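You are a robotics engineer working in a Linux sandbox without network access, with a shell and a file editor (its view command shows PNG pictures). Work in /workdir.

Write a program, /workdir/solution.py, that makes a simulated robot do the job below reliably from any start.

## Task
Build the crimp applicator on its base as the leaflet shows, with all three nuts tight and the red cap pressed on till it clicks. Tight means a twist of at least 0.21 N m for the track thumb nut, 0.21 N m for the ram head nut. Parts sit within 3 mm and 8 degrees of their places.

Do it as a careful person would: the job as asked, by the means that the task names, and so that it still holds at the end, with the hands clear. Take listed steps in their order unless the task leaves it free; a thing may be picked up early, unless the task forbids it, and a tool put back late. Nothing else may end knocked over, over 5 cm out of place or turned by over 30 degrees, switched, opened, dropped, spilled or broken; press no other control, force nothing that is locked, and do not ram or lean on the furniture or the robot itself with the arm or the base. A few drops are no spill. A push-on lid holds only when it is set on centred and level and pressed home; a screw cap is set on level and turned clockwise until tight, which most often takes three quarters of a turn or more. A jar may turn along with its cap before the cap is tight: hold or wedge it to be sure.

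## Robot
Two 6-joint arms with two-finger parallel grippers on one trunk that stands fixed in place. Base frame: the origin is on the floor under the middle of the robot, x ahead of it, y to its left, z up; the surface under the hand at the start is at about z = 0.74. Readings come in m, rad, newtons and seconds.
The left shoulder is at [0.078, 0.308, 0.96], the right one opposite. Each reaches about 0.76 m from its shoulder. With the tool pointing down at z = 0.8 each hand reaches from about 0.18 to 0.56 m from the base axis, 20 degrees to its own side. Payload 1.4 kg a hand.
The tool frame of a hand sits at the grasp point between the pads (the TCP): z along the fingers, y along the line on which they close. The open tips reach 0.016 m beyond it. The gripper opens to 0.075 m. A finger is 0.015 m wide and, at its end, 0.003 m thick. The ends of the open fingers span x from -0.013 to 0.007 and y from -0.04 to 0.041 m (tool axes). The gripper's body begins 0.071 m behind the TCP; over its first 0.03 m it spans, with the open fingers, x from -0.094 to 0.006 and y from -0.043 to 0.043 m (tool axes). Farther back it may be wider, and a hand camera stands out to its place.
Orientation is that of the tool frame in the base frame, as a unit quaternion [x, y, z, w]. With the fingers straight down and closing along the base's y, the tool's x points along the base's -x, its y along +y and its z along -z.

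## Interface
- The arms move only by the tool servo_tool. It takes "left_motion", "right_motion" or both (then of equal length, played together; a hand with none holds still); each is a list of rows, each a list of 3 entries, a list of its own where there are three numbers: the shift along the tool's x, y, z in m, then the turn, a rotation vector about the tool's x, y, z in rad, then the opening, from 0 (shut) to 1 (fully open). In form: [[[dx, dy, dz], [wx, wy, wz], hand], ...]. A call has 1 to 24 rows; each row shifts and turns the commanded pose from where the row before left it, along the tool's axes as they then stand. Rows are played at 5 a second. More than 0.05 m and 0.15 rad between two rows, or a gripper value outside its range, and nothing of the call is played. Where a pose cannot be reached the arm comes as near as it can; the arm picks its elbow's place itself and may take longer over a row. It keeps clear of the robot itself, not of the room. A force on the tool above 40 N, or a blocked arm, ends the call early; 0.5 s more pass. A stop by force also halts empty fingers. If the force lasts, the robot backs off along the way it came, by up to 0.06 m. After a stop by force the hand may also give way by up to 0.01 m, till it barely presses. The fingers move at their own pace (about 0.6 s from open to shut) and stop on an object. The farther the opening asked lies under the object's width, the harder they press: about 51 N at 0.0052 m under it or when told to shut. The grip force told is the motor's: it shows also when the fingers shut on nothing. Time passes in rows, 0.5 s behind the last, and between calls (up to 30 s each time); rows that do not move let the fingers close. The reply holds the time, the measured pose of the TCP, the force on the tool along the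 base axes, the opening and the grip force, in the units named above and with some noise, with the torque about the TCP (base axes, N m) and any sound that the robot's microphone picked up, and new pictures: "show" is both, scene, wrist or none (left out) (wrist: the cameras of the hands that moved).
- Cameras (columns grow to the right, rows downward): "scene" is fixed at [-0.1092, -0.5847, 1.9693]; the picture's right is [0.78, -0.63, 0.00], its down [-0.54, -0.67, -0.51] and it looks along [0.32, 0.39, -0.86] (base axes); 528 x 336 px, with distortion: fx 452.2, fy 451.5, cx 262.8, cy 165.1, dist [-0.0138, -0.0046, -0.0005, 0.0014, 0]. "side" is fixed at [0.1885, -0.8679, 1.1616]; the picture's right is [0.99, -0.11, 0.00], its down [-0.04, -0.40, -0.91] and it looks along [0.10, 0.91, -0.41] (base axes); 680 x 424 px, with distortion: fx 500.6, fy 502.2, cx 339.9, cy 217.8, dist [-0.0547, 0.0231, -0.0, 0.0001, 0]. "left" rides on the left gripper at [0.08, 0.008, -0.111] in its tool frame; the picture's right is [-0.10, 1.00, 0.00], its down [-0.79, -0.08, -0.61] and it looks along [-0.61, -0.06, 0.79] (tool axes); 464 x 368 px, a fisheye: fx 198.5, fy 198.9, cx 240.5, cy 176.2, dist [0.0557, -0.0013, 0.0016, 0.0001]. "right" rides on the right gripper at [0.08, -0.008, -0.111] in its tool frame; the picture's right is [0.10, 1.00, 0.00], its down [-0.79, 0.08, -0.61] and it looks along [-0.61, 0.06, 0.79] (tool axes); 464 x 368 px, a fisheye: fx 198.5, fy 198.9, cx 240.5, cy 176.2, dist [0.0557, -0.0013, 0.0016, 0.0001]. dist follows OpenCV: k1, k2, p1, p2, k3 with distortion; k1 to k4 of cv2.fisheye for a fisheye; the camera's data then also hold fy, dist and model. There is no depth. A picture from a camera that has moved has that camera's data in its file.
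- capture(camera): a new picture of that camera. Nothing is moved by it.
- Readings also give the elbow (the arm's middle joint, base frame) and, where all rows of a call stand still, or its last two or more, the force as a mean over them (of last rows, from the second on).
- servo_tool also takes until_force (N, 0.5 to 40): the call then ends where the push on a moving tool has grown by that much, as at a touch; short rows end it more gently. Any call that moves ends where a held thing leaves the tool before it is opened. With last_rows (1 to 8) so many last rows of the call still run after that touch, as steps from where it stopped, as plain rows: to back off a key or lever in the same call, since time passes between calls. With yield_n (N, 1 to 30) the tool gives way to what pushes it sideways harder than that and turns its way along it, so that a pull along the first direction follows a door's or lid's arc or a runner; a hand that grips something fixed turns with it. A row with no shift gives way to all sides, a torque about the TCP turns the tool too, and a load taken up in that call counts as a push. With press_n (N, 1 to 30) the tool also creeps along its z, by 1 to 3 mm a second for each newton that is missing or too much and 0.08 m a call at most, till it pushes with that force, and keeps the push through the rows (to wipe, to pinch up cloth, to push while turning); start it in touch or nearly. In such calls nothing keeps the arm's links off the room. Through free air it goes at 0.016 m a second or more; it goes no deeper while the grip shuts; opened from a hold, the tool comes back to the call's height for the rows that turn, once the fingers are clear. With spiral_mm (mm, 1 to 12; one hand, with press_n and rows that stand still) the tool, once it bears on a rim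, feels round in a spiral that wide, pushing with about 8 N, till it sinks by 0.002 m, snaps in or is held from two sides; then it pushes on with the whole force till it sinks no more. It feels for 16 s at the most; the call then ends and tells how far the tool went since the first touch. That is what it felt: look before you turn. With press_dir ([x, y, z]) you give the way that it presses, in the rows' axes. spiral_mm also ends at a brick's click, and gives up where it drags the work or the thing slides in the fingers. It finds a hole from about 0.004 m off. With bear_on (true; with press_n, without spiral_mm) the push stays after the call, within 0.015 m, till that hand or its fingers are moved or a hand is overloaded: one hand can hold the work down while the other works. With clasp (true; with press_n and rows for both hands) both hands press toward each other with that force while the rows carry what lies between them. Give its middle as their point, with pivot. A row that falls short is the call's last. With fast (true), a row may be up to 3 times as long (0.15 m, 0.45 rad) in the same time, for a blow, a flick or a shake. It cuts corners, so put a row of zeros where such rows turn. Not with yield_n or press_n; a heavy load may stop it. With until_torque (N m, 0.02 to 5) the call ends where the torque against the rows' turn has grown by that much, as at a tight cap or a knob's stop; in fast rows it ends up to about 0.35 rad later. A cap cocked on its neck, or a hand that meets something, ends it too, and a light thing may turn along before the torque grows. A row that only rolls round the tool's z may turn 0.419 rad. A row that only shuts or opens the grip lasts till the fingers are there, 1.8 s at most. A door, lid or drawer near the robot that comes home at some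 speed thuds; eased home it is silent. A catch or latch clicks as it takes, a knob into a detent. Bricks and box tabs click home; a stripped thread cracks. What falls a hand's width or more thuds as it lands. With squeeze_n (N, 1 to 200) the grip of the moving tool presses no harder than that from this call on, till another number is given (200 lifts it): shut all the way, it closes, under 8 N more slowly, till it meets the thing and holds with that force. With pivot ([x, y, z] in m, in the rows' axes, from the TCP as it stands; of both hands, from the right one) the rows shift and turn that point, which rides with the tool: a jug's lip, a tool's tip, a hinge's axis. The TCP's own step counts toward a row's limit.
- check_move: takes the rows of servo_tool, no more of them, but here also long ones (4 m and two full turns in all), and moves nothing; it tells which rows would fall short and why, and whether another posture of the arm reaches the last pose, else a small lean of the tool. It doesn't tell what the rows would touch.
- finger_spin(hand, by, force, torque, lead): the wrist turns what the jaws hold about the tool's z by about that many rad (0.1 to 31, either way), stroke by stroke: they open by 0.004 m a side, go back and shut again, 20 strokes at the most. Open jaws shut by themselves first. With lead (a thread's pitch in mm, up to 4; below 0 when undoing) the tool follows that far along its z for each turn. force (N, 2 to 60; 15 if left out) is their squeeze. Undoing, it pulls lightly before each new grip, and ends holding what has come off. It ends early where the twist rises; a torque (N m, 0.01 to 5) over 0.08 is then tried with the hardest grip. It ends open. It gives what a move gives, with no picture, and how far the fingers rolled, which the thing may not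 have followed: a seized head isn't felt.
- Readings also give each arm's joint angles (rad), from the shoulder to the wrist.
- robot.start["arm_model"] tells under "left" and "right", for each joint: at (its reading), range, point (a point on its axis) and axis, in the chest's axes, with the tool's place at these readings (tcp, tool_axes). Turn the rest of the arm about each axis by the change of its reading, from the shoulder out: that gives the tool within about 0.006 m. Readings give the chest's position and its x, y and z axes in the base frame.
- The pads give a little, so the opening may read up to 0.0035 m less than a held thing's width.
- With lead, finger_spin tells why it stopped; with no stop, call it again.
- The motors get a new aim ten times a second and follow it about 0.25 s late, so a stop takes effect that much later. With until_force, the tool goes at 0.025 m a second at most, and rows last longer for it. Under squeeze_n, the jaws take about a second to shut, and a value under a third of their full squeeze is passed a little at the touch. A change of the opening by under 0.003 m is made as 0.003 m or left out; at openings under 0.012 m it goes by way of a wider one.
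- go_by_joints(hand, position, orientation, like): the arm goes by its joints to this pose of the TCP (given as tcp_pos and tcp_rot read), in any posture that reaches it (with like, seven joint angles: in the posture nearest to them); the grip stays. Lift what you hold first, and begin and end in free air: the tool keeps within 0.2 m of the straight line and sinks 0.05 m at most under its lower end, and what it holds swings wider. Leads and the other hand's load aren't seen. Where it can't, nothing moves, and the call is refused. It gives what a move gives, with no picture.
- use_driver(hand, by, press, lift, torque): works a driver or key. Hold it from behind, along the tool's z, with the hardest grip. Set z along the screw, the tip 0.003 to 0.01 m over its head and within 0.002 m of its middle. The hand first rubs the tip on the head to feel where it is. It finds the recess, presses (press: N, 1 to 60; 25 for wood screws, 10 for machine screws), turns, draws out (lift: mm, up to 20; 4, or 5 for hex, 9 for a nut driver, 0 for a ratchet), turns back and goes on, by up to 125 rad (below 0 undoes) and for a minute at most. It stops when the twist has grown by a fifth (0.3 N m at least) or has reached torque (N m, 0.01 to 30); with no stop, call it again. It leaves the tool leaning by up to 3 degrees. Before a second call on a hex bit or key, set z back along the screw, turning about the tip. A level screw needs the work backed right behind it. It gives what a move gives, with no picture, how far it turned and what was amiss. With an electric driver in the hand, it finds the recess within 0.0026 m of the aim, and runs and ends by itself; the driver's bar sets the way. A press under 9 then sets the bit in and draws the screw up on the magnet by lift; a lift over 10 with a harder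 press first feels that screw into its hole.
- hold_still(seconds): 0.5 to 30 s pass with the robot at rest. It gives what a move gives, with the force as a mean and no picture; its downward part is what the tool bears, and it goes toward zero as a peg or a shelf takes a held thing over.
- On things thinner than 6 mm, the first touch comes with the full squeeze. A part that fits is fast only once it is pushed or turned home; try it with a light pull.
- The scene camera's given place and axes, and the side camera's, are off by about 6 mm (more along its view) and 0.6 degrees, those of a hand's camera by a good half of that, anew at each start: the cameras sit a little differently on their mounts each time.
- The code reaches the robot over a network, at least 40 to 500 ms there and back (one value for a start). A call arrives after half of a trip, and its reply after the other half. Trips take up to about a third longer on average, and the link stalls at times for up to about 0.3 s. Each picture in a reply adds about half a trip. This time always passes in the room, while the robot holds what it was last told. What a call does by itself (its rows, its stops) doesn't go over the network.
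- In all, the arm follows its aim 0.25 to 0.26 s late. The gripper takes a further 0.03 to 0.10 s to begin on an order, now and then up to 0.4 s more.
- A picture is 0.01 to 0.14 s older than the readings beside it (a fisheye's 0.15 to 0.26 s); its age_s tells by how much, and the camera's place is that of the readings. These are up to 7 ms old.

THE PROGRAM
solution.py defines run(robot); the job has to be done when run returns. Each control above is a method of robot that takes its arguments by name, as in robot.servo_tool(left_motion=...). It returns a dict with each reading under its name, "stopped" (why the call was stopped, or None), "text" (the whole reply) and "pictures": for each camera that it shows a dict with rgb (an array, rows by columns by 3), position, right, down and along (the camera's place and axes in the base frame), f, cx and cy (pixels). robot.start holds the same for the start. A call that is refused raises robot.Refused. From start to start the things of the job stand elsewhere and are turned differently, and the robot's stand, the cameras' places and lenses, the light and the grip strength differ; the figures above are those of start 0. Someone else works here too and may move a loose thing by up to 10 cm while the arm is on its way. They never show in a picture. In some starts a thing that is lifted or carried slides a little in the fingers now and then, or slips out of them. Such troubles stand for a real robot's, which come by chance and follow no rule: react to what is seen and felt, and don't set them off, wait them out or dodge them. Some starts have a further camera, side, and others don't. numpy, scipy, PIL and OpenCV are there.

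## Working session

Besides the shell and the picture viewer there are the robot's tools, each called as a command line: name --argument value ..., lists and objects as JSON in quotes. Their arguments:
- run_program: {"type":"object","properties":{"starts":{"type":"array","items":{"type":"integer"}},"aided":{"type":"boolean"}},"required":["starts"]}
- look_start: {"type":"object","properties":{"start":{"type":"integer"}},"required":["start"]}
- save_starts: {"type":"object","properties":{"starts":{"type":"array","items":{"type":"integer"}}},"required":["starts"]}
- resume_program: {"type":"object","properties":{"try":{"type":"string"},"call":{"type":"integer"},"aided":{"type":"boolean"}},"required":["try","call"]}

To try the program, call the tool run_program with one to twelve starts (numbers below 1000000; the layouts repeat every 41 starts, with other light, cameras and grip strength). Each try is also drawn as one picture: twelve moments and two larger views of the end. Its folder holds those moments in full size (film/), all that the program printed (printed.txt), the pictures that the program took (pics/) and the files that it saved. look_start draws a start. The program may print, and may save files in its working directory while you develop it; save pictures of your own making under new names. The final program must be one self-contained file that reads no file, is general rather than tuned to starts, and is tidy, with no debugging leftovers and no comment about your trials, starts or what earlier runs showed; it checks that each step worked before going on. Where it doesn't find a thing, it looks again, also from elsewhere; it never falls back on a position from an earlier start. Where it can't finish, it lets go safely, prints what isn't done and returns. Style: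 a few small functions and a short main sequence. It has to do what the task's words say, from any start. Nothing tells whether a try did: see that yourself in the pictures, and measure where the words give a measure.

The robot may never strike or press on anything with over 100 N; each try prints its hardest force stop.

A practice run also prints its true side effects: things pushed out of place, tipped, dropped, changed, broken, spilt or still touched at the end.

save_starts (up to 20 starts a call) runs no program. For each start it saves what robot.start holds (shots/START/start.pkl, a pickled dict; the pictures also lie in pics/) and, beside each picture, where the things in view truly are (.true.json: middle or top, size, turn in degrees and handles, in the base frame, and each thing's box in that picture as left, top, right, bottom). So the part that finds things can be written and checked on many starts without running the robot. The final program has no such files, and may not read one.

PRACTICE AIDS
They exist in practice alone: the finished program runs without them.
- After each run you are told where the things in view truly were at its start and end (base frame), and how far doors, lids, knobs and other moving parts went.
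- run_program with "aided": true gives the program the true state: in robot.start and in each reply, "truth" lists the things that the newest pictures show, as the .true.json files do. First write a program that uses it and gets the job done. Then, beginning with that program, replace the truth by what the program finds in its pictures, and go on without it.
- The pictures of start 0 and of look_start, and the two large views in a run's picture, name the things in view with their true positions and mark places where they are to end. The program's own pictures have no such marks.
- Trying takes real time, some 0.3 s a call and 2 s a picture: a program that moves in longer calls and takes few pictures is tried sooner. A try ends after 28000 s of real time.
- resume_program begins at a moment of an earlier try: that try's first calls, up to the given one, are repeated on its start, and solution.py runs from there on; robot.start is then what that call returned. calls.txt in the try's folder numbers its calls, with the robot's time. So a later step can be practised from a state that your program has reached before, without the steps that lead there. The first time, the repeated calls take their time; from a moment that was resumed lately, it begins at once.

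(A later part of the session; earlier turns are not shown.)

```bash
cd /workdir && cat src/a_geometry.py src/b_models.py
```

```text
"""Builds the crimp applicator with two soft arms that see through their hand cameras."""
import copy
import itertools
from dataclasses import dataclass, field
from functools import cached_property, lru_cache

import cv2
import numpy as np
from scipy.optimize import least_squares
from scipy.sparse.csgraph import dijkstra
from scipy.spatial import ConvexHull, cKDTree
from scipy.spatial.transform import Rotation

MM = 1e-3
DEG = np.pi / 180
UP = np.array([0.0, 0.0, 1.0])
TABLE_Z = 0.74


class Trouble(Exception):
    """A step did not work out; it may be tried again."""


# ---------------------------------------------------------------- poses (4 x 4 matrices, or arrays of them)

def pose(position=(0, 0, 0), rotation=np.eye(3)):
    position, rotation = np.asarray(position, float), np.asarray(rotation, float)
    matrix = np.tile(np.eye(4), np.broadcast_shapes(position.shape[:-1], rotation.shape[:-2]) + (1, 1))
    matrix[..., :3, :3], matrix[..., :3, 3] = rotation, position
    return matrix


def shift(x=0.0, y=0.0, z=0.0):
    return pose(np.stack(np.broadcast_arrays(x, y, z), -1))


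def turn(axis, angle):
    angle = np.asarray(angle, float)
    i, j = {"x": (1, 2), "y": (2, 0), "z": (0, 1)}[axis]
    matrix = np.tile(np.eye(4), angle.shape + (1, 1))
    matrix[..., i, i] = matrix[..., j, j] = np.cos(angle)
    matrix[..., j, i], matrix[..., i, j] = np.sin(angle), -np.sin(angle)
    return matrix


def products(*sets):
    """All products of one pose from each set."""
    result = np.eye(4)[None]
    for poses in sets:
        result = (result[:, None] @ np.reshape(poses, (1, -1, 4, 4))).reshape(-1, 4, 4)
    return result


def inverse(matrix):
    return np.linalg.inv(matrix)


def carry(matrix, points):
    origin = matrix[..., None, :3, 3] if matrix.ndim > 2 else matrix[:3, 3]
    return points @ np.swapaxes(matrix[..., :3, :3], -1, -2) + origin


def nudged(matrix, step):
    """The pose after a shift and a turn about its own origin, both along the outer axes."""
    step = np.asarray(step, float)
    return pose(matrix[..., :3, 3] + step[..., :3], Rotation.from_rotvec(step[..., 3:]).as_matrix() @ matrix[..., :3, :3])


def gap(to, start):
    """The step that nudges one pose to another."""
    twist = Rotation.from_matrix(to[..., :3, :3] @ np.swapaxes(start[..., :3, :3], -1, -2)).as_rotvec()
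    return np.concatenate([to[..., :3, 3] - start[..., :3, 3], twist], -1)


def raised(matrix, height):
    return shift(z=height) @ matrix


def norm(vectors):
    return np.linalg.norm(vectors, axis=-1)


def unit(vectors):
    return vectors / (norm(vectors)[..., None] + 1e-12)


def angle_between(a, b):
    return np.arccos(np.clip(np.sum(unit(a) * unit(b), -1), -1, 1))


def heading(matrix):
    return np.arctan2(matrix[1, 0], matrix[0, 0])


def spread(millimetres, degrees):
    """Standard deviations of a pose."""
    return np.r_[np.broadcast_to(millimetres, 3) * MM, np.broadcast_to(degrees, 3) * DEG]


# ---------------------------------------------------------------- shapes (given in mm)

class Shape:
    """A rigid thing as convex solids, with points along the edges that a camera can see."""
    SPACING = 2.0 * MM
    FACES = 14

    def __init__(self):
        self.planes = np.zeros((0, self.FACES, 4))
        self.corners, self.rods, self.colours, self.creases = [], [], [], []
        self.points, self.tangents = np.zeros((0, 3)), np.zeros((0, 3))

    def add_edge(self, points, tangents):
        self.points = np.vstack([self.points, points])
        self.tangents = np.vstack([self.tangents, unit(tangents)])
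        return self

    def line(self, *corners):
        corners = np.array(corners, float) * MM
        for a, b in zip(corners, corners[1:]):
            steps = norm(b - a) / self.SPACING
            count = max(1, round(min(steps, 2 * np.sqrt(steps) + 3)))
            along = (np.arange(count)[:, None] + 0.75) / (count + 0.5)
            self.add_edge(a + along * (b - a), np.tile(b - a, (count, 1)))
        return self

    def circle(self, x, y, radius, z):
        angles = np.linspace(0, 2 * np.pi, max(10, round(2 * np.pi * radius * MM / self.SPACING)), endpoint=False)
        cos, sin = np.cos(angles), np.sin(angles)
        points = np.c_[x + radius * cos, y + radius * sin, np.full(len(cos), z)] * MM
        return self.add_edge(points, np.c_[-sin, cos, 0 * cos])

    def slot(self, x, y, size_x, size_y, z):
        signs = ((-1, -1), (1, -1), (1, 1), (-1, 1), (-1, -1))
        return self.line(*[(x + a * size_x / 2, y + b * size_y / 2, z) for a, b in signs])

    def solid(self, corners, colour=None, edges=True):
        corners = np.array(corners, float)
        hull = ConvexHull(corners)
        planes = hull.equations[np.unique(hull.equations.round(3) + 0.0, axis=0, return_index=True)[1]]
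        padded = np.tile([0, 0, 0, -1.0], (self.FACES, 1))
        padded[:len(planes)] = planes * [1, 1, 1, MM]
        self.planes = np.concatenate([self.planes, padded[None]])
        self.corners.append(corners * MM)
        self.colours.append(colour)
        for face, others in enumerate(hull.neighbors):
            for other in others[others > face]:
                if hull.equations[face, :3] @ hull.equations[other, :3] < 0.98:
                    ends = corners[np.intersect1d(hull.simplices[face], hull.simplices[other])]
                    self.creases.append(ends * MM)
                    if edges:
                        self.line(*ends)
        return self

    def box(self, xs, ys, zs, colour=None, edges=True):
        return self.solid(list(itertools.product(xs, ys, zs)), colour, edges)

    def rod(self, x, y, radius, zs, colour=None, bore=0):
        angles = np.arange(12) * np.pi / 6
        self.solid([(x + radius * np.cos(a), y + radius * np.sin(a), z) for a in angles for z in zs], colour, False)
        self.rods.append(np.array([x, y, radius, *zs]) * MM)
        for z in zs:
            self.circle(x, y, radius, z)
            if bore:
                self.circle(x, y, bore, z)
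        return self

    @cached_property
    def vertices(self):
        return np.vstack(self.corners)

    @cached_property
    def bounds(self):
        return np.array([self.vertices.min(0), self.vertices.max(0)])

    @cached_property
    def probes(self):
        """Points all along the solids' edges, for telling whether two things touch."""
        points = np.vstack([np.linspace(a, b, 2 + int(norm(b - a) / (5 * MM))) for a, b in self.creases])
        return points[np.unique(np.round(points / (2 * MM)), axis=0, return_index=True)[1]]

    def outline(self, eye):
        """Edge points and tangents, with the flanks of the round solids as seen from the eye."""
        points, tangents = [self.points], [self.tangents]
        for x, y, radius, low, high in self.rods:
            offset = eye[:2] - (x, y)
            if norm(offset) > 1.5 * radius:
                count = max(2, round((high - low) / self.SPACING))
                heights = low + (np.arange(count) + 0.5) * (high - low) / count
                for side in (-1, 1):
                    angle = np.arctan2(offset[1], offset[0]) + side * np.arccos(radius / norm(offset))
                    flank = (x + radius * np.cos(angle), y + radius * np.sin(angle))
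                    points.append(np.c_[np.tile(flank, (count, 1)), heights])
                    tangents.append(np.tile(UP, (count, 1)))
        return np.vstack(points), np.vstack(tangents)


def placed_planes(things):
    """The faces of all solids of the given (shape, pose) pairs in the room."""
    return np.concatenate([shape.planes @ inverse(at) for shape, at in things] + [np.zeros((0, Shape.FACES, 4))])


def ray_entries(eye, points, planes, slack=0.0):
    """For each solid and each ray from the eye to a point: the share of the way at which it enters, or inf."""
    start = (planes[..., :3] @ eye + planes[..., 3] + slack).astype(np.float32)[..., None]
    rate = planes[..., :3].astype(np.float32) @ (points - eye).astype(np.float32).T
    with np.errstate(divide="ignore", invalid="ignore"):
        share = -start / rate
    enter = np.where(rate < 0, share, 0).max(1)
    leave = np.where(rate >= 0, share, np.inf).min(1)
    return np.where(enter < leave, enter, np.inf)


def hidden(eye, points, planes, slack=0.25 * MM):
    return (ray_entries(eye, points, planes, slack) < 1).any(0)


def nearest_solid(shape, relative, points, limit):
    """For each relative pose: how near the points come to the shape's solids, up to the limit."""
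    placed = carry(relative.astype(np.float32), points.astype(np.float32))
    rows, columns = np.nonzero(((placed > shape.bounds[0] - limit) & (placed < shape.bounds[1] + limit)).all(-1))
    placed, result = placed[rows, columns], np.full(len(relative), limit)
    for planes, corners in zip(shape.planes, shape.corners):
        near = ((placed > corners.min(0) - limit) & (placed < corners.max(0) + limit)).all(-1)
        np.minimum.at(result, rows[near], (placed[near] @ planes[:, :3].T + planes[:, 3]).max(-1))
    return result


def clearance(shape, poses, things, limit=15 * MM):
    """For each pose of the shape: how far it stays from the things, up to the limit; negative where it cuts in."""
    result = np.full(len(poses), limit)
    for other, at in things:
        relative = inverse(at) @ poses
        corners = carry(relative, shape.vertices)
        near = ((corners.max(1) > other.bounds[0] - limit) & (corners.min(1) < other.bounds[1] + limit)).all(-1)
        near &= result > -3 * MM
        if near.any():
            distance = nearest_solid(other, relative[near], shape.probes, limit)
            if len(other.probes) < 3000:
                distance = np.minimum(distance, nearest_solid(shape, inverse(relative[near]), other.probes, limit))
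            result[near] = np.minimum(result[near], distance)
    return result


# ---------------------------------------------------------------- the things of the job (mm)

STUDS = ((-15, 80), (-15, 20))
PIVOT, STOP_PIN, TOWER = (36, 70), (36, 14), (32, -50)
PLATE_TOP, STUD_TOP, PIVOT_TOP, TOWER_TOP, BLOCK_TOP, CHANNEL_TOP = 17.8, 70, 50, 76, 30, 44
RAM_TOP, RAM_STUD_TOP = 102, 134


def base_shape():
    base = Shape().box((-60, 60), (-105, 105), (0, PLATE_TOP))
    base.box((10, 56), (-76, -24), (PLATE_TOP, TOWER_TOP)).slot(*TOWER, 20.8, 20.8, TOWER_TOP)
    base.box((-37, 10), (-68, -32), (PLATE_TOP, BLOCK_TOP))
    for x in (-3, -25):
        base.slot(x, -50, 9.1, 19, BLOCK_TOP)
    for side in (-1, 1):
        outer, inner, floor = (-50 + side * y for y in (42, 30.2, 36.6))
        for xs, ys in (((-54.85, -41.15), (outer, floor)), ((-54.85, -50.6), (inner, floor)), ((-45.4, -41.15), (inner, floor))):
            base.box(xs, ys, (PLATE_TOP, CHANNEL_TOP), edges=False)
        rim = [(-54.85, outer), (-54.85, inner), (-50.6, inner), (-50.6, floor),
               (-45.4, floor), (-45.4, inner), (-41.15, inner), (-41.15, outer)]
        for z in (PLATE_TOP, CHANNEL_TOP):
            base.line(*[(x, y, z) for x, y in rim + rim[:1]])
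        for x, y in rim[:2] + rim[6:]:
            base.line((x, y, PLATE_TOP), (x, y, CHANNEL_TOP))
    for stud in STUDS:
        base.rod(*stud, 3.9, (PLATE_TOP, STUD_TOP - 0.8))
    base.rod(*PIVOT, 2.8, (PLATE_TOP, PIVOT_TOP))
    return base.rod(*STOP_PIN, 7, (PLATE_TOP, 30)).rod(*STOP_PIN, 2.4, (30, 44))


BASE = base_shape()
TABLE = Shape().box((-2000, 2000), (-2000, 2000), (-50, 0), edges=False)
LEAFLET = Shape().solid([(x, y, z) for y in (-250, 270) for x, z in ((170, 0), (350, 270), (350, 0))], edges=False)
TRUNK = Shape().box((-80, 172), (-440, 440), (820, 870)).rod(60, 300, 62, (870, 1020)).rod(60, -300, 62, (870, 1020))
# The room that loose parts may take up, and the room of what stands beside the work.
CLUTTER = Shape().box((-300, 170), (-520, 520), (0, 112), edges=False)
NEIGHBOURS = Shape().box((-300, 400), (-900, -520), (0, 70), edges=False)
BOARD_TOP = 8
# The boards have their origins in their middles; these are their usual places beside the base.
LEFT_BOARD, LEFT_PLACE = Shape().box((-135, 135), (-130, 130), (0, BOARD_TOP)), shift(-0.05, 0.28)
RIGHT_BOARD, RIGHT_PLACE = Shape().box((-135, 135), (-132.5, 132.5), (0, BOARD_TOP)), shift(-0.05, -0.2825)
HOLDERS = (Shape().box((55, 101), (64.5, 110.5), (8, 44), "blue").box((80, 104), (-107.5, 32.5), (8, 42), "blue")
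           .box((8, 32), (-101.5, 26.5), (8, 18), "blue").box((-48, -28), (-106.5, -18.5), (8, 24), "blue"))

ROUND, HALVES = turn("z", np.arange(24) * 15 * DEG), turn("z", [0, np.pi])
UPRIGHT, OVER, ON_SIDE, ON_FACE = np.eye(4), turn("y", np.pi), turn("x", np.pi / 2), turn("y", np.pi / 2)


@dataclass(eq=False)
class Kind:
    """A sort of part: z is up when it sits in its place, and 0 at its underside."""
    name: str
    shape: Shape
    alike: np.ndarray  # the poses in which it looks and works as it does unturned
    rests: tuple       # the ways in which it lies still on a table
    pinches: tuple     # where fingers take it: point, closing axis, width, cost
    lift: float = 30   # how far it is raised to be clear of a holder
    weight: float = 0  # in N, where it is enough to bend the arm

    @property
    def is_round(self):
        return len(self.alike) >= len(ROUND)

    def resting(self, spots, turns):
        """The part's poses when it is turned so and lies with its middle over the spots."""
        low = carry(turns, self.shape.vertices)[..., 2].min(-1)
        middle = carry(turns, self.shape.bounds.mean(0)[None])[..., 0, :]
        return pose(spots) @ shift(-middle[..., 0], -middle[..., 1], -low) @ turns

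    def squared(self, at):
        """The same pose of a round part, with its y axis level."""
        return at @ turn("z", np.arctan2(-at[2, 1], -at[2, 0])) if self.is_round else at


def either_way_up(alike, height):
    return products(alike, [UPRIGHT, shift(z=height * MM) @ OVER])


def ring(name, radius, height, colour, rests=(UPRIGHT,)):
    shape = Shape().rod(0, 0, radius, (0.5, height - 0.5), colour, 4.2)
    return Kind(name, shape, either_way_up(ROUND, height), rests, [((0, 0, height / 2), "y", 2 * radius, 0)])


def dial(name, radius, colour):
    shape = Shape().rod(0, 0, radius, (0.9, 9.2), colour, 4.1)
    return Kind(name, shape, ROUND, (UPRIGHT,), [((0, 0, 5), "y", 2 * radius, 0)])


def nut(name, height, colour, bores):
    shape = Shape().rod(0, 0, 8.5, (0.4, 6.2), colour).rod(0, 0, 14, (6.2, height), colour)
    for z in bores:
        shape.circle(0, 0, 4.2, z)
    return Kind(name, shape, ROUND, (UPRIGHT, OVER, ON_FACE), [((0, 0, 10.5), "y", 27.5, 0)])


def bar(name, xs, ys, height, colour, holes, alike, weight=0.0):
    shape = Shape().box(xs, ys, (0.15, height - 0.15), colour)
    for (y, radius), z in itertools.product(holes, (0.15, height - 0.15)):
        shape.circle(0, y, radius, z)
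    pinches = [((sum(xs) / 2, sum(ys) / 2 + y, height / 2), "x", xs[1] - xs[0], abs(y) / 30) for y in (0, -12, 12)]
    return Kind(name, shape, alike, (UPRIGHT,), pinches, weight=weight)


def anvil(name, colour):
    profile = ((-9, 0.9), (9, 0.9), (-9, 20.7), (9, 20.7), (-1.6, 25.8), (1.6, 25.8))
    shape = Shape().solid([(x, y, z) for x in (-4, 4) for y, z in profile], colour)
    return Kind(name, shape, HALVES, (UPRIGHT, ON_FACE, ON_SIDE), [((0, 0, 19), "x", 8, 0), ((0, 0, 17), "y", 18, 0.3)])


def crimper(name, colour):
    shape = Shape().box((-4.9, 4.9), (-12.9, 12.9), (44.2, 57.8), colour).box((-3.1, 3.1), (-8, 8), (0.5, 44.2), colour)
    return Kind(name, shape, HALVES, (ON_FACE,), [((0, 0, 51), "x", 10, 0), ((0, 0, 51), "y", 26, 0)], 52, 0.5)


def ram():
    shape = Shape().box((-10, 10), (-10, 10), (1.5, 58), "silver").box((-66, 12), (-13.9, 13.9), (58.2, 67.8), "silver")
    shape.rod(0, 0, 3.7, (67.8, 99), "silver")
    for x, z in itertools.product((-35, -57), (58.2, 67.8)):
        shape.slot(x, 0, 7, 17, z)
    pinches = [((-12, 0, 63), "y", 28, 0), ((-28, 0, 63), "y", 28, 0.5), ((0, 0, 80), "x", 7.5, 3), ((0, 0, 36), "x", 20, 1)]
    return Kind("ram", shape, UPRIGHT[None], (turn("x", 94 * DEG), turn("x", -94 * DEG)), pinches, 55, 3.4)


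def guard():
    shape = Shape().box((-2.5, 2.5), (-35.9, 35.9), (58.2, 69.9), "gold").box((-2.1, 2.1), (-35.8, 35.8), (0, 58.2))
    return Kind("guard", shape, HALVES, (ON_FACE,), [((0, y, 63), "x", 5, abs(y) / 30) for y in (0, -12, 12)], 35)


BUSH, WASHER = ring("pivot bush", 12.3, 12, "gold", (UPRIGHT, ON_FACE)), ring("drag washer", 10.9, 8, "orange", (UPRIGHT, ON_FACE))
SPACER = ring("track spacer", 9.9, 16, "silver", (UPRIGHT, ON_FACE))
WIRE_ANVIL, INSULATION_ANVIL = anvil("wire anvil", "gold"), anvil("insulation anvil", "silver")
WIRE_CRIMPER, INSULATION_CRIMPER = crimper("wire crimper", "gold"), crimper("insulation crimper", "silver")
WIRE_DIAL, INSULATION_DIAL = dial("wire dial", 20.85, "black"), dial("insulation dial", 16.4, "orange")
THUMB_NUT, HEAD_NUT = nut("thumb nut", 14.7, "black", (0.4, 14.7)), nut("head nut", 15.4, "silver", (0.4,))
LEVER = bar("feed lever", (-10, 10), (-38.2, 40.2), 10, "orange", ((28.2, 4.4), (-28.2, 3.36)), either_way_up(UPRIGHT, 10))
TRACK = bar("feed track", (-20, 22), (-72, 50.3), 10, "silver", ((30, 4.3), (-30, 4.3)), UPRIGHT[None], 1.0)
GUIDE = bar("strip guide", (-12, 12), (-46, 46), 8, "black", ((30, 4.4), (-30, 4.4)), either_way_up(HALVES, 8))
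CAP = Kind("red cap", Shape().rod(0, 0, 8.9, (0.3, 12.8), "red"), ROUND, (UPRIGHT, ON_FACE), [((0, 0, 7), "y", 18, 0)])
RAM, GUARD = ram(), guard()


@dataclass(eq=False)
class Step:
    """A line of the leaflet: the part, its place on the base, and its underside's height on meeting pin or slot."""
    kind: Kind
    place: tuple
    entry: float
    span: float = 0  # how far from its middle it meets them

    @property
    def seat(self):
        return shift(*np.array(self.place) * MM)


def on_studs(kind, height):
    return [Step(kind, (*stud, height), STUD_TOP) for stud in STUDS]


STEPS = [Step(BUSH, (*PIVOT, 18), PIVOT_TOP),
         Step(WIRE_ANVIL, (-3, -50, 18), BLOCK_TOP, 9), Step(INSULATION_ANVIL, (-25, -50, 18), BLOCK_TOP, 9),
         Step(LEVER, (36, 42, 30), PIVOT_TOP, 28), *on_studs(SPACER, 18),
         Step(CAP, (*PIVOT, 40), PIVOT_TOP), Step(TRACK, (-15, 50, 34), STUD_TOP, 30),
         Step(GUIDE, (-15, 50, 42), STUD_TOP, 30), *on_studs(WASHER, 50), *on_studs(THUMB_NUT, 58),
         Step(RAM, (*TOWER, 34), TOWER_TOP, 10),
         Step(WIRE_CRIMPER, (-3, -50, 58), RAM_TOP, 8), Step(INSULATION_CRIMPER, (-25, -50, 58), RAM_TOP, 8),
         Step(WIRE_DIAL, (*TOWER, 102), RAM_STUD_TOP), Step(INSULATION_DIAL, (*TOWER, 112), RAM_STUD_TOP),
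         Step(GUARD, (-48, -50, 18), CHANNEL_TOP, 36), Step(HEAD_NUT, (*TOWER, 122), RAM_STUD_TOP)]
```

```bash
cd /workdir && cat src/c_hand.py src/d_vision.py
```

```text
# ---------------------------------------------------------------- the robot's build

OPENING = 0.075
FINGER_TIP = 15.5 * MM
# Cross sections of a finger: z, x of its far and near edge, y of its inner and outer face.
FINGER = np.array([(15.5, -3.0, 5.7, -0.6, 3.05), (-12, -28.8, 6.2, 0.9, 7.6),
                   (-38, -55, 6.7, 2.3, 17.9), (-52.7, -95, 6.9, 3.1, 23.7), (-63.4, -95, 7.1, 3.7, 24.2)])
UPPER_ARM, FOREARM, WRIST, ELBOW_BEND, SHOULDER_OFFSET = 0.264, 0.2522, 0.074, 0.2402, 0.02
WRIST_TO_TCP = shift(0.044, 0, 0.1663)
JOINT_LOW = np.array([-1.6, -1.0, 0.42, -1.48, -1.48, -2.0])
JOINT_HIGH = np.array([1.6, 1.9, 2.9, 1.48, 1.48, 2.0])
FINGERS_DOWN = turn("y", np.pi)


@lru_cache(None)
def hand_shape(millimetres_open):
    hand = Shape()
    for side in (1, -1):
        sections = [[(x, side * (millimetres_open / 2 + y), z) for x in (far, near) for y in (inner, outer)]
                    for z, far, near, inner, outer in FINGER]
        for lower, upper in zip(sections, sections[1:]):
            hand.solid(lower + upper, edges=False)
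            hand.line(lower[3], upper[3])
        hand.line(sections[0][2], sections[3][2]).line(sections[0][0], sections[1][0], sections[2][0])
    half = max(46, millimetres_open / 2 + 24)
    hand.box((-97, 9), (-half, half), (-73, -60), edges=False).box((-100, 8), (-46, 46), (-92, -73), edges=False)
    hand.box((-106, -10), (-38, 38), (-215, -92), edges=False)
    return hand


@lru_cache(None)
def hand_with_camera(millimetres_open):
    hand = Shape()
    for corners in hand_shape(millimetres_open).corners:
        hand.solid(corners / MM, edges=False)
    return hand.box((-10, 75), (-14, 14), (-126, -110), edges=False).box((70, 103), (-22, 22), (-136, -101), edges=False)


# The room round a hand that the other arm keeps out of.
HAND_ZONE = (Shape().box((-156, 58), (-96, 96), (-300, -20), edges=False).box((58, 140), (-60, 60), (-175, -65), edges=False)
             .box((-65, 35), (-65, 65), (-20, 45), edges=False))
LINK_ZONE = Shape().box((-90, 90), (-85, 85), (-60, 320), edges=False)


def shoulder(sign):
    return np.array([0.06, -0.3 * sign, 0.96])


def forward(sign, joints):
    """The hand's pose for the joint angles: swing, shoulder, elbow, wrist pitch, wrist yaw, roll."""
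    swing, lift, elbow, pitch, yaw, roll = np.moveaxis(joints, -1, 0)
    slopes = np.stack([lift, lift + elbow - ELBOW_BEND, lift + elbow + pitch], -1)
    lengths = (UPPER_ARM, FOREARM, WRIST)
    wrist = shift(SHOULDER_OFFSET + np.sin(slopes) @ lengths, 0, np.cos(slopes) @ lengths)
    return (pose(shoulder(sign)) @ turn("z", swing) @ wrist @ turn("y", slopes[..., 2])
            @ turn("x", yaw) @ turn("z", roll) @ WRIST_TO_TCP)


def links(sign, joints):
    """The poses of the upper arm and the forearm, with z along them."""
    upper = pose(shoulder(sign)) @ turn("z", joints[0]) @ shift(SHOULDER_OFFSET) @ turn("y", joints[1])
    return upper, upper @ shift(z=UPPER_ARM) @ turn("y", joints[2] - ELBOW_BEND)


def backward(sign, hands):
    """The joint angles for the hand's pose; NaN where it is out of reach."""
    wrist = hands @ inverse(WRIST_TO_TCP)
    x, y, z = np.moveaxis(wrist[..., :3, 3] - shoulder(sign), -1, 0)
    swing = np.arctan2(y, x)
    axes = turn("z", -swing) @ wrist
    slope = np.arctan2(axes[..., 0, 2], axes[..., 2, 2]) % (2 * np.pi)
    out, up = np.hypot(x, y) - SHOULDER_OFFSET - WRIST * np.sin(slope), z - WRIST * np.cos(slope)
    with np.errstate(invalid="ignore"):
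        bend = np.arccos((out ** 2 + up ** 2 - UPPER_ARM ** 2 - FOREARM ** 2) / (2 * UPPER_ARM * FOREARM))
    lift = np.arctan2(out, up) - np.arctan2(FOREARM * np.sin(bend), UPPER_ARM + FOREARM * np.cos(bend))
    return np.stack([swing, lift, bend + ELBOW_BEND, slope - lift - bend - ELBOW_BEND,
                     np.arcsin(np.clip(-axes[..., 1, 2], -1, 1)), np.arctan2(axes[..., 1, 0], axes[..., 1, 1])], -1)


def joint_room(joints):
    """How far the joints are from their ends, in rad; negative where the posture can't be had."""
    return np.nan_to_num(np.minimum(joints - JOINT_LOW, JOINT_HIGH - joints).min(-1), nan=-1)


def jacobian(sign, joints):
    return gap(forward(sign, joints + 1e-6 * np.eye(6)), forward(sign, joints)).T / 1e-6


def weight_levers(sign, joints):
    """Roughly the torques that the arm's own weight puts on its joints, in N m."""
    _, lift, elbow, pitch, yaw, _ = np.moveaxis(joints, -1, 0)
    slope = lift + elbow + pitch
    on_wrist = (0.65 + 0.6 * np.cos(yaw)) * np.sin(slope)
    on_elbow = on_wrist + 5.0 * np.sin(lift + elbow - ELBOW_BEND)
    on_yaw = 0.6 * np.sin(yaw) * np.cos(slope)
    return np.stack([0 * lift, on_elbow + 8.2 * np.sin(lift), on_elbow, on_wrist, on_yaw, 0 * lift], -1)


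# ---------------------------------------------------------------- pictures and edge fitting

VIEW_ERROR = spread(0.3, 0.1)
PIXEL_ERROR = 0.6
FINE, MEDIUM, WIDE = (2, 2, 1.5, 1.5, 1.5), (4, 3, 3, 2, 2, 1.5, 1.5, 1.5), (7, 6, 5, 4, 3, 3, 2, 2, 1.5, 1.5, 1.5)


def sample(image, pixels):
    flat = pixels.astype(np.float32).reshape(len(pixels), -1, 2)
    return cv2.remap(image, flat, None, cv2.INTER_LINEAR).reshape(pixels.shape[:-1] + image.shape[2:])


def camera_pose(picture):
    u, _, v = np.linalg.svd(np.array([picture["right"], picture["down"], picture["along"]], float).T)
    return pose(picture["position"], u @ v)


class View:
    """A fisheye picture, the camera's pose, and the things that ride in front of it."""

    def __init__(self, picture, at, riders=()):
        self.image = cv2.GaussianBlur(picture["rgb"].astype(np.float32), (0, 0), 0.6)
        self.focal, self.centre = np.array([picture["f"], picture["fy"]]), np.array([picture["cx"], picture["cy"]])
        self.lens = np.r_[np.ravel(picture["dist"])[::-1], 1]
        self.at, self.riders = at, list(riders)

    @property
    def eye(self):
        return self.at[:3, 3]

    def moved(self, at, riders=()):
        view = copy.copy(self)
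        view.at, view.riders = at, list(riders)
        return view

    def project(self, points):
        local = (points - self.eye) @ self.at[:3, :3]
        radius = np.hypot(local[..., 0], local[..., 1]) + 1e-12
        angle = np.arctan2(radius, local[..., 2])
        return local[..., :2] * (angle * np.polyval(self.lens, angle ** 2) / radius)[..., None] * self.focal + self.centre

    def within(self, pixels, rim=4):
        size = np.array(self.image.shape[1::-1]) - 1
        return (norm(pixels - self.centre) < 1.1 * self.focal[0] - rim) & ((pixels > rim) & (pixels < size - rim)).all(-1)

    def visible(self, shape, at, others=()):
        """The shape's edge points and tangents that this view shows, in the shape's frame."""
        points, tangents = shape.outline(carry(inverse(at), self.eye))
        placed = carry(at, points)
        shown = self.within(self.project(placed))
        shown &= np.abs(np.sum(tangents @ at[:3, :3].T * unit(placed - self.eye), 1)) < 0.95
        shown[shown] = ~hidden(self.eye, placed[shown], placed_planes([(shape, at)]))
        others = [thing for thing in others if self.may_hide(thing, shape, at)]
        riders = [thing for thing in self.riders if thing[0] is not shape]
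        for things, slack in ((others, 0.25 * MM), (riders, -0.4 * MM)):
            shown[shown] = ~hidden(self.eye, placed[shown], placed_planes(things), slack)
        return points[shown], tangents[shown]

    def may_hide(self, thing, shape, at):
        rays = [carry(place, each.bounds.mean(0)) - self.eye for each, place in (thing, (shape, at))]
        radii = [norm(np.ptp(each.bounds, axis=0)) / 2 for each in (thing[0], shape)]
        return angle_between(*rays) < np.arcsin(np.minimum(radii / norm(np.array(rays)), 1)).sum()

    def edge_frames(self, points, tangents):
        pixels = self.project(points)
        along = unit(self.project(points + 1e-4 * tangents) - pixels)
        return pixels, along, np.c_[-along[:, 1], along[:, 0]]

    def match(self, points, tangents, reach):
        """For each edge point: its pixel, normal, the way to the picture's edge along it, and a weight."""
        pixels, along, normals = self.edge_frames(points, tangents)
        offsets = np.arange(-np.ceil(2 * reach) - 2, np.ceil(2 * reach) + 2.1) / 2
        grid = (pixels[:, None, None] + offsets[:, None, None] * normals[:, None, None]
                + np.array([-1.0, 0, 1])[:, None] * along[:, None, None])
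        profile = sample(self.image, grid).mean(2)
        slope, offsets = norm(profile[:, 2:] - profile[:, :-2]) / np.sqrt(3), offsets[1:-1]
        inner = slope[:, 1:-1]
        merit = ((inner >= slope[:, 2:]) & (inner > slope[:, :-2])) * np.minimum(inner, 12 + 0.2 * inner)
        merit = merit * np.exp(-0.5 * (offsets[1:-1] / (0.7 * reach)) ** 2)
        rows, best = np.arange(len(points)), merit.argmax(1) + 1
        before, peak, after = slope[rows, best - 1], slope[rows, best], slope[rows, best + 1]
        found = merit.max(1) > 0
        ways = found * (offsets[best] + 0.25 * (before - after) / np.minimum(before - 2 * peak + after, -1e-6))
        return pixels, normals, ways, found * peak ** 2 / (peak ** 2 + 36) / (1 + (ways / (0.25 * reach)) ** 2)

    def pull(self, points, tangents, origin, reach):
        """The normal equations for nudging edge points onto the picture's edges, and their weights."""
        pixels, normals, ways, weights = self.match(points, tangents, reach)
        moved = self.project(points + 1e-5 * np.eye(3)[:, None]) - pixels
        rates = np.sum(moved * normals, -1).T / 1e-5
        rates = np.c_[rates, np.cross(points - origin, rates)]
        weighted = rates.T * weights / PIXEL_ERROR ** 2
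        return weighted @ rates, weighted @ ways, weights

    @cached_property
    def gradient(self):
        grey = cv2.GaussianBlur(self.image, (0, 0), 1.0).mean(2)
        return np.dstack([cv2.Sobel(grey, -1, 1, 0), cv2.Sobel(grey, -1, 0, 1)]) / 8

    def slid(self, shape, at, radius, others=(), twists=(-2, 0, 2)):
        """The pose, slid and turned across the picture to where its edges agree best."""
        points, tangents = self.visible(shape, at, others)
        if len(points) < 10:
            return at
        points, tangents = points[::1 + len(points) // 250], tangents[::1 + len(points) // 250]
        centre = carry(at, points.mean(0))
        steps = np.stack(np.meshgrid(*[np.arange(-radius, radius + 1.0)] * 2), -1).reshape(-1, 2)
        rates = (self.project(centre + 1e-4 * np.eye(3)) - self.project(centre)).T / 1e-4
        choices = []
        for twist in twists:
            turned = nudged(pose(centre), np.r_[0, 0, 0, unit(centre - self.eye) * twist * DEG]) @ pose(-centre) @ at
            pixels, along, normals = self.edge_frames(carry(turned, points), tangents @ turned[:3, :3].T)
            slopes = sample(self.gradient, pixels[:, None] + steps)
            across, lengthwise = (np.abs(slopes @ way[:, :, None].astype(np.float32))[..., 0] for way in (normals, along))
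            scores = ((across - lengthwise) / (np.hypot(across, lengthwise) + 3)).mean(0)
            choices.append((scores.max(), pose(np.linalg.pinv(rates) @ steps[scores.argmax()]) @ turned))
        return max(choices, key=lambda choice: choice[0])[1]


@dataclass
class Fit:
    at: np.ndarray
    information: np.ndarray
    support: float
    count: int


def fit(shape, guess, views, doubt, others=(), reaches=MEDIUM, start=None, view_error=VIEW_ERROR):
    """The pose that puts the shape's edges on those of the pictures; each camera may be a little off."""
    prior = np.diag(doubt ** -2.0) if doubt.ndim == 1 else doubt
    at = guess if start is None else start
    seen_at, edges = [at] * len(views), [None] * len(views)
    for number, reach in enumerate(reaches):
        total, pull, parts, weights = np.zeros((6, 6)), prior @ gap(guess, at), {}, [np.zeros(0)]
        for i, view in enumerate(views):
            if number % 3 == 0:
                edges[i] = view.visible(shape, seen_at[i], others)
            points, tangents = edges[i]
            if len(points) > 3:
                stiffness, force, weight = view.pull(carry(seen_at[i], points), tangents @ seen_at[i][:3, :3].T,
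                                                     seen_at[i][:3, 3], reach)
                lever = np.eye(6)
                lever[:3, 3:] = np.cross(np.eye(3), at[:3, 3] - view.eye).T
                error = lever * view_error ** 2 @ lever.T
                give, apart = inverse(np.eye(6) + stiffness @ error), gap(seen_at[i], at)
                total += give @ stiffness
                pull += give @ (force + stiffness @ apart)
                parts[i] = error @ give, stiffness, force + stiffness @ apart
                weights.append(weight)
        step = np.linalg.solve(total + prior, pull)
        at = nudged(at, step)
        seen_at = [nudged(at, parts[i][0] @ (parts[i][2] - parts[i][1] @ step)) if i in parts else at
                   for i in range(len(views))]
    weights = np.concatenate(weights)
    return Fit(at, total, weights.sum() / max(len(weights), 1), len(weights))
```

```bash
cd /workdir && cat src/e_arm.py src/f_calibrate.py
```

```text
# ---------------------------------------------------------------- one arm

FRICTION = np.array([0.17, 0.8, 0.33, 0.22, 0.25, 0.2]) * DEG
STIFFNESS = np.array([80.0, 80, 80, 20, 12, 10])
BACKLASH = 0.16 * DEG
SHOULDER = np.array([0, 1, 0, 0, 0, 0])
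PARKED = np.array([0, 0.1, 1.62, 1.42, 0, 0])
# Doubts about an arm's joint zeros, sag, backlash, stand and camera mount.
TUNING_DOUBT = np.r_[spread(0, 3)[3:], spread(0, 3)[3:], np.array([0.01, 0.1, 0.15, 0.6, 0.6, 0.01]) * DEG,
                     np.array([0.2, 0.04, 0.04, 0.04, 0.04, 0.1]) * DEG, spread(3, 0.7), spread(3.5, 0.4)]


class Arm:
    def __init__(self, robot, side):
        self.robot, self.side, self.sign = robot, side, {"right": 1, "left": -1}[side]
        self.tuning, self.slack, self.droop = np.zeros(30), np.zeros(6), np.zeros(6)
        self.joints, self.grip, self.load, self.stop = None, 1.0, None, ""
        self.read(robot.start)
        self.aim = forward(self.sign, self.joints)
        self.told_mount = inverse(self.aim) @ camera_pose(robot.start["pictures"][side])
        self.sight = View(robot.start["pictures"][side], self.told_mount)

    def read(self, reply):
        """Takes in a reply; the joint angles are sharpened with the finer reading of the hand's pose."""
        self.reply = reply
        angles = np.array(reply[self.side + "_joint angles"])[[0, 1, 3, 4, 5, 6]] - [0, 0, 0, 0, np.pi / 2, 0]
        joints = angles * [self.sign, 1, 1, 1, self.sign, self.sign]
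        told = pose(reply[self.side + "_tcp_pos"], Rotation.from_quat(reply[self.side + "_tcp_rot"]).as_matrix())
        noise = np.r_[spread(0.1, 0.07), np.full(6, 0.04 * DEG)]
        rates = np.vstack([jacobian(self.sign, joints), np.eye(6)]) / noise[:, None]
        errors = np.r_[gap(told, forward(self.sign, joints)), np.zeros(6)] / noise
        self.pass_through(joints + np.linalg.lstsq(rates, errors, rcond=None)[0])
        self.width, self.force = reply[self.side + "_width"], np.array(reply[self.side + "_wrist_force"])
        self.twist = reply[self.side + "_ft_torque"][2]
        self.sounds = " ".join(line for line in reply["text"].split("\n") if line.startswith("heard"))

    def pass_through(self, joints):
        if self.joints is not None:
            self.slack = np.clip(self.slack + (joints - self.joints) / BACKLASH, -1, 1)
        self.joints = joints

    def errors(self, joints, slack, tuning):
        return tuning[:6] + tuning[6:12] * weight_levers(self.sign, joints) - tuning[12:18] * slack

    def stand(self, tuning):
        foot = pose(shoulder(self.sign))
        return nudged(foot, tuning[18:24]) @ inverse(foot)

    def hand_at(self, joints, slack=0.0, tuning=None):
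        """Where the hand truly is when the motors read these angles."""
        tuning = self.tuning if tuning is None else tuning
        return self.stand(tuning) @ forward(self.sign, joints + self.errors(joints, slack, tuning))

    def joints_for(self, hands):
        true = backward(self.sign, inverse(self.stand(self.tuning)) @ hands)
        joints = true
        for _ in range(3):
            joints = true - self.errors(joints, 0.0, self.tuning)
        return joints

    @property
    def hand(self):
        return self.hand_at(self.joints, self.slack)

    @property
    def mount(self):
        return nudged(self.told_mount, self.tuning[24:])

    def would_see(self, hands, points):
        """For each pose of the open hand and each point: whether the camera would have it in its picture."""
        local, sight = carry(inverse(hands), points).reshape(-1, 3), self.sight.moved(self.mount)
        shown = sight.within(sight.project(local), 12)
        shown[shown] = ~hidden(sight.eye, local[shown], hand_shape(75).planes, -3 * MM)
        return shown.reshape(len(hands), -1)

    def body(self):
        """The hand and what it holds, as things in the room."""
        things = [(hand_with_camera(round(self.width / MM)), self.hand)]
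        return things + [(self.load.shape, self.hand @ self.load.in_hand)] if self.load else things

    def zones(self):
        return [(LINK_ZONE, at) for at in links(self.sign, self.joints)] + [(HAND_ZONE, self.hand)]

    def look(self):
        reply = self.robot.capture(camera=self.side)
        picture = reply["pictures"][self.side]
        record(self, reply)
        riders = [(hand_shape(round(self.width / MM)), self.hand)]
        if self.load:
            riders.append((self.load.shape, self.hand @ self.load.in_hand))
        return View(picture, self.hand @ self.mount, riders)

    def send(self, aims, grip=None, rest=2, **options):
        """Plays the motor aims as rows, with one grip for all or one for each. Returns whether all were played."""
        targets = list(forward(self.sign, np.reshape(aims, (-1, 6))))
        grips = np.clip(np.broadcast_to(self.grip if grip is None else grip, max(len(targets), 1)), 0, 1).tolist()
        limits = np.array([0.048, 0.145]) * (3 if options.get("fast") else 1)
        last, rows, self.grip = self.aim, [], grips[-1]
        for target, opening in zip(targets, grips):
            start, way = last, gap(target, last)
            count = int((norm(way.reshape(2, 3)) / limits).max()) + 1
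            for i in range(count):
                following = nudged(start, way * (i + 1) / count)
                last, step = following, gap(inverse(last) @ following, np.eye(4)).round(7)
                rows.append([step[:3].tolist(), step[3:].tolist(), opening])
        rows += [[[0, 0, 0], [0, 0, 0], self.grip]] * rest
        for first in range(0, len(rows), 24):
            reply = self.robot.servo_tool(**{self.side + "_motion": rows[first:first + 24]}, **options)
            if reply["stopped"] or "short" in reply["text"]:
                note("stopped:", reply["stopped"], [line for line in reply["text"].split("\n") if "short" in line])
                self.read(reply)
                self.anchor()
                self.stop = reply["stopped"] or ""
                return False
        self.aim, self.reply = last, reply
        return True

    def anchor(self, aim=None):
        """Aims the motors at a pose near by, or at where the arm is, so that the commanded pose is known again."""
        self.aim = forward(self.sign, self.aim_for(self.joints)) if aim is None else aim
        like = np.insert(self.joints * [self.sign, 1, 1, 1, self.sign, self.sign] + [0, 0, 0, 0, np.pi / 2, 0], 2, 0)
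        self.read(self.robot.go_by_joints(hand=self.side, position=self.aim[:3, 3].tolist(), like=like.tolist(),
                                          orientation=Rotation.from_matrix(self.aim[:3, :3]).as_quat().tolist()))

    def follow(self, path, grip=None, rest=2, free=True, push=0.0):
        """Moves through the joint angles of the path, with the aims leading by the joints' friction."""
        aims, last, way = [], self.joints, np.zeros(6)
        for joints in path:
            moving = np.abs(joints - last) > 0.03 * DEG
            way, last = np.where(moving, np.sign(joints - last), way), np.where(moving, joints, last)
            aims.append(self.aim_for(joints) + way * FRICTION)
        if not self.send(np.array(aims) + push, grip, rest):
            raise Trouble(f"the {self.side} arm was stopped")
        for joints in path[:-1]:
            self.pass_through(joints)
        self.read(self.reply)
        if free:
            self.droop = np.clip(self.droop + 0.4 * (path[-1] - self.joints), -1.5 * DEG, 1.5 * DEG)

    def strain(self, joints, force):
        """How far the aims must lead the joints for the hand to bear on something with this force."""
        return jacobian(self.sign, joints)[:3].T @ force / STIFFNESS

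    def aim_for(self, joints):
        """The aims that hold the joints at these angles against the weight of the arm and its load."""
        return joints + self.droop + (self.strain(joints, self.load.kind.weight * UP) if self.load else 0)

    def bear(self, joints, force, shake=0):
        """Pushes toward the posture with the force, shaking the joints loose so many times."""
        lead = self.strain(joints, force)
        aim = self.aim_for(joints) + lead + FRICTION * SHOULDER * np.sign(lead)
        signs = np.array([(1, 0, 1, -1, 1, 1), (1, 0, -1, 1, -1, -1), (-1, 0, -1, 1, -1, 1), (-1, 0, 1, -1, 1, -1)] * shake)
        if not self.send([aim, *(aim + signs.reshape(-1, 6) * (2 * FRICTION + 0.3 * DEG)), aim], rest=1):
            raise Trouble(f"the {self.side} arm was stopped")
        self.read(self.reply)

    def straight(self, start, goal, pace):
        """The joint angles along a straight line of the hand."""
        step = gap(goal, start)
        count = int(max(norm(step[:3]) / pace, norm(step[3:]) / 0.12)) + 1
        path = self.joints_for(nudged(start, np.arange(1, count + 1)[:, None] / count * step))
        if joint_room(path).min() < -0.04:
            raise Trouble(f"the {self.side} arm can't go straight there")
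        return path

    def glide(self, goal, pace=10 * MM, **options):
        self.follow(self.straight(self.hand_at(self.joints), goal, pace), **options)

    def open_to(self, width, rest=3, **options):
        self.send([], width / OPENING, rest, **options)
        self.read(self.reply)

    def bulk(self, joints, things, width=None, limit=15 * MM):
        """How far the hand and its load stay from the things in these postures."""
        hands = self.hand_at(joints)
        room = clearance(hand_with_camera(round((width or self.width) / MM)), hands, things, limit)
        if self.load:
            room = np.minimum(room, clearance(self.load.shape, hands @ self.load.in_hand, things, limit))
        return room

    def between(self, start, goal, pace):
        hands = forward(self.sign, np.linspace(start, goal, 9))
        steps = gap(hands[1:], hands[:-1])
        count = int(8 * max(norm(steps[:, :3]).max() / pace, norm(steps[:, 3:]).max() / 0.13)) + 1
        return np.linspace(start, goal, count + 1)[1:]

    def exits(self, joints):
        """Postures over this one: straight up if that is in reach, else by raising the shoulder."""
        heights = np.array([0.03, 0.06, 0.1, 0.14, 0.2])
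        over = self.joints_for(raised(self.hand_at(joints), heights))
        lifted = np.clip(joints + heights[:, None] / 0.45 * [0, -1, 0, 1, 0, 0], JOINT_LOW, JOINT_HIGH)
        return np.where(joint_room(over)[:, None] > 0.02, over, lifted)

    def route(self, goal, things, width):
        """The shortest chain of postures that leads clear of the things."""
        hubs = [PARKED + [swing * self.sign, 0, 0, 0, 0, 0] for swing in (-0.5, 0, 0.45)]
        stops = np.array([self.joints, goal, *self.exits(self.joints), *self.exits(goal), *hubs])
        places = self.hand_at(stops)[:, :3, 3]
        lengths = norm(places[:, None] - places) + 0.05 * norm(stops[:, None] - stops) + 0.01
        end_rooms, clear = self.bulk(stops[:2], things, width) - 1.5 * MM, set()
        while True:
            before, chain = dijkstra(lengths, indices=1, return_predecessors=True)[1], [0]
            if before[0] < 0:
                raise Trouble(f"the {self.side} arm finds no clear way")
            while chain[-1] != 1:
                chain.append(before[chain[-1]])
            for a, b in sorted(set(zip(chain, chain[1:])) - clear):
                leg = self.between(stops[a], stops[b], 12 * MM)
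                from_ends = norm(self.hand_at(leg)[:, None, :3, 3] - places[:2])
                needed = np.minimum(14 * MM, (end_rooms + 0.15 * np.maximum(from_ends - 0.03, 0)).min(1))
                if (self.bulk(leg, things, width) < needed).any():
                    lengths[a, b] = lengths[b, a] = np.inf
                    break
                clear.add((a, b))
            else:
                return stops[chain]

    def travel(self, goal, things, width=None):
        """Goes to the posture by a way that stays clear of the things."""
        if joint_room(goal) < -0.02:
            raise Trouble(f"the {self.side} arm can't reach there")
        stops, path = self.route(goal, things, max(self.width, width or 0)), []
        for a, b in zip(stops, stops[1:]):
            path += [*self.between(a, b, 0.03), b]
        self.follow(path, None if width is None else width / OPENING, rest=1)


# ---------------------------------------------------------------- finding the base and tuning the arms on it

def top_view(view, xs, ys, height):
    """The picture laid flat on a level plane, rows along x; NaN where the plane is not seen."""
    points = np.stack(np.broadcast_arrays(xs[:, None], ys, height), -1)
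    pixels = view.project(points)
    shown = view.within(pixels)
    shown[shown] = ~hidden(view.eye, points[shown], placed_planes(view.riders), -4 * MM)
    return np.where(shown[..., None], sample(view.image, pixels), np.nan)


def dark_plates(view):
    """Poses at which the picture shows a dark patch as large as the base, the likeliest first."""
    cell = 4 * MM
    xs, ys = np.arange(0.22, 0.80, cell), np.arange(-0.36, 0.40, cell)
    grey = np.log(top_view(view, xs, ys, TABLE_Z + PLATE_TOP * MM).mean(2) + 5)
    grey = np.nan_to_num(np.clip(grey - np.nanmedian(grey), -0.6, 0.1)).astype(np.float32)
    grid = np.stack(np.meshgrid(*[np.arange(-40, 41) * cell] * 2, indexing="ij"), -1)
    found = []
    for yaw in np.arange(-30, 31, 6) * DEG:
        outside = (np.abs(grid @ turn("z", yaw)[:2, :2]) - BASE.bounds[1, :2]).max(-1)
        inner, outer = outside < 0, (outside > 0) & (outside < 25 * MM)
        scores = cv2.filter2D(grey, -1, 0.7 * outer / outer.sum() - inner / inner.sum())
        i, j = np.unravel_index(scores.argmax(), scores.shape)
        found.append((scores.max(), shift(xs[i], ys[j], TABLE_Z) @ turn("z", yaw)))
    return [at for _, at in sorted(found, key=lambda item: -item[0])[:3]]


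def fit_base(view, guesses, radius, others=()):
    doubt = spread(15, 4)
    fits = [fit(BASE, view.slid(BASE, guess, radius, others), [view], doubt, others, WIDE, view_error=spread(0.02, 0.01))
            for guess in guesses]
    best = max(fits, key=lambda found: found.support)
    return fit(BASE, best.at, [view], doubt, others, MEDIUM, view_error=spread(0.2, 0.07))


def tuning_postures(arm, base, things, count):
    """Postures, as unlike each other as can be, from which the camera has a good view of the base."""
    joints = np.random.default_rng(0).uniform(JOINT_LOW + 0.1, JOINT_HIGH - 0.1, (60000, 6))
    hands = arm.hand_at(joints)
    distance = norm((hands @ arm.mount)[:, :3, 3] - base[:3, 3])
    keep = (distance < 0.31) & (hands[:, 2, 3] > TABLE_Z + 0.15) & (hands[:, 2, 2] < -0.6)
    keep &= arm.sign * (hands[:, 1, 3] - base[1, 3]) < 0.08
    joints, hands = joints[keep], hands[keep]
    keep = arm.would_see(hands, carry(base, BASE.points[::25])).mean(1) > 0.9
    keep &= carry(hands, hand_with_camera(75).vertices)[..., 2].min(1) > TABLE_Z + 0.135
    joints = joints[keep][arm.bulk(joints[keep], things) >= 15 * MM]
    chosen = [arm.joints]
    for _ in range(count):
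        apart = norm((joints[:, None] - chosen) * [2, 2, 1.5, 1, 1.5, 0.6]).min(1)
        chosen.append(joints[apart.argmax()])
    return shortest_tour(chosen[0], chosen[1:])


def shortest_tour(start, postures):
    tour = [start]
    while postures:
        tour.append(postures.pop(int(np.argmin(norm(np.array(postures) - tour[-1])))))
    return tour[1:]


def root(information):
    values, vectors = np.linalg.eigh((information + information.T) / 2)
    return (vectors * np.sqrt(np.maximum(values, 0))).T


def tune(sightings, fingers, base):
    """Sets the arms' tunings so that all their sightings agree on one level base. Returns it and the misses."""
    arms = [arm for arm in sightings if sightings[arm]]
    data = [[np.array(column) for column in zip(*sightings[arm])] for arm in arms]

    def level_base(values):
        return nudged(base, [values[0], values[1], 0, 0, 0, values[2]])

    def misses(values):
        for arm, tuning, (joints, slack, seen, _) in zip(arms, values[3:].reshape(-1, 30), data):
            cameras = arm.hand_at(joints, slack, tuning) @ nudged(arm.told_mount, tuning[24:])
            yield gap(cameras @ seen, level_base(values))

    def residuals(values):
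        parts = [values[:3]]
        for arm, tuning, miss, (*_, weights) in zip(arms, values[3:].reshape(-1, 30), misses(values), data):
            parts += [tuning / TUNING_DOUBT, (weights @ miss[..., None]).ravel()]
            if arm in fingers:
                seen, weight = fingers[arm]
                parts.append(weight @ gap(nudged(arm.told_mount, tuning[24:]) @ seen, np.eye(4)))
        return np.concatenate(parts)

    values = least_squares(residuals, np.concatenate([np.zeros(3)] + [arm.tuning for arm in arms]), loss="soft_l1",
                           f_scale=2, x_scale=np.r_[0.01, 0.01, 0.02, np.tile(TUNING_DOUBT, len(arms))], ftol=1e-4).x
    for arm, tuning in zip(arms, values[3:].reshape(-1, 30)):
        arm.tuning = tuning
    return level_base(values), np.vstack(list(misses(values)))


def fit_fingers(arm, views):
    """The hand's pose in the camera's frame, from its fingers' edges, and how firmly they tell it."""
    shape, copies = hand_shape(75), [view.moved(arm.mount) for view in views]
    starts = [view.slid(shape, np.eye(4), 16, twists=(0,)) for view in copies[:3]]
    found = max((fit(shape, np.eye(4), copies, spread(3.5, 0.5), (), WIDE, start, spread(0.02, 0.01)) for start in starts),
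                key=lambda found: found.support)
    note(arm.side, "fingers", gap(found.at, np.eye(4)) * 1e3, found.support)
    blur = inverse(np.eye(6) + found.information * spread(0.3, 0.2) ** 2) @ found.information
    return inverse(arm.mount) @ found.at, root(blur)


def park(arm, things):
    goal = PARKED + [-0.45 * arm.sign, 0, 0, 0, 0, 0]
    if norm(arm.joints - goal) > 0.1:
        arm.travel(goal, things)


def lookout(arm, step=0):
    """A posture high over the middle of the table, from which the camera looks for the base."""
    hand = shift(0.38 + 0.03 * step, -0.07 * arm.sign, 0.95) @ turn("z", 0.3 * arm.sign * step) @ turn("y", -20 * DEG)
    return arm.joints_for(hand @ FINGERS_DOWN)


def search_base(arm, things, others=()):
    for step in (0, 1, -1, 2):
        arm.travel(lookout(arm, step), things)
        view = arm.look()
        found = fit_base(view, dark_plates(view), 14, others)
        note("search", found.support, found.count, found.at[:3, 3])
        if found.support > GOOD_BASE:
            return view, found
    raise Trouble("the base is not to be seen")


GOOD_BASE = 0.25


def calibrate(arms):
    """Tunes both arms on the base and returns its pose; starts afresh if the base is moved meanwhile."""
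    room = [(TABLE, shift(z=TABLE_Z)), (TRUNK, np.eye(4))]
    for arm in arms:
        arm.anchor()
        park(arm, room)
    for _ in range(4):
        sightings, fingers, base = {arm: [] for arm in arms}, {}, None
        for arm, count in ((arms[0], 9), (arms[1], 9), (arms[0], 0)):
            view, found = search_base(arm, room)
            base = shift(*found.at[:2, 3], TABLE_Z) @ turn("z", heading(found.at)) if base is None else base
            things, views = room + [(BASE, base), (LEAFLET, base)], []
            for joints in [None] + tuning_postures(arm, base, things, count):
                if joints is not None:
                    arm.travel(joints, things)
                    view = arm.look()
                    found = fit_base(view, [base], 20 if len(views) < 5 else 8)
                note(arm.side, round(found.support, 2), found.count, gap(found.at, base) * 1e3)
                views.append(view)
                if found.support > GOOD_BASE:
                    sightings[arm].append((arm.joints, arm.slack, inverse(view.at) @ found.at, root(found.information)))
                    if len(views) == 3:
                        fingers[arm] = fit_fingers(arm, views)
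                    base, misses = tune(sightings, fingers, base)
            park(arm, things)
        note("misses", misses * 1e3, *[arm.tuning.reshape(5, 6) * [[1 / DEG], [1 / DEG], [1 / DEG], [1e3], [1e3]] for arm in arms], sep="\n")
        if min(len(seen) for seen in sightings.values()) >= 8 and norm(misses[:, :3]).max() < 2.5 * MM:
            return base
    raise Trouble("the arms could not be tuned on the base")
```

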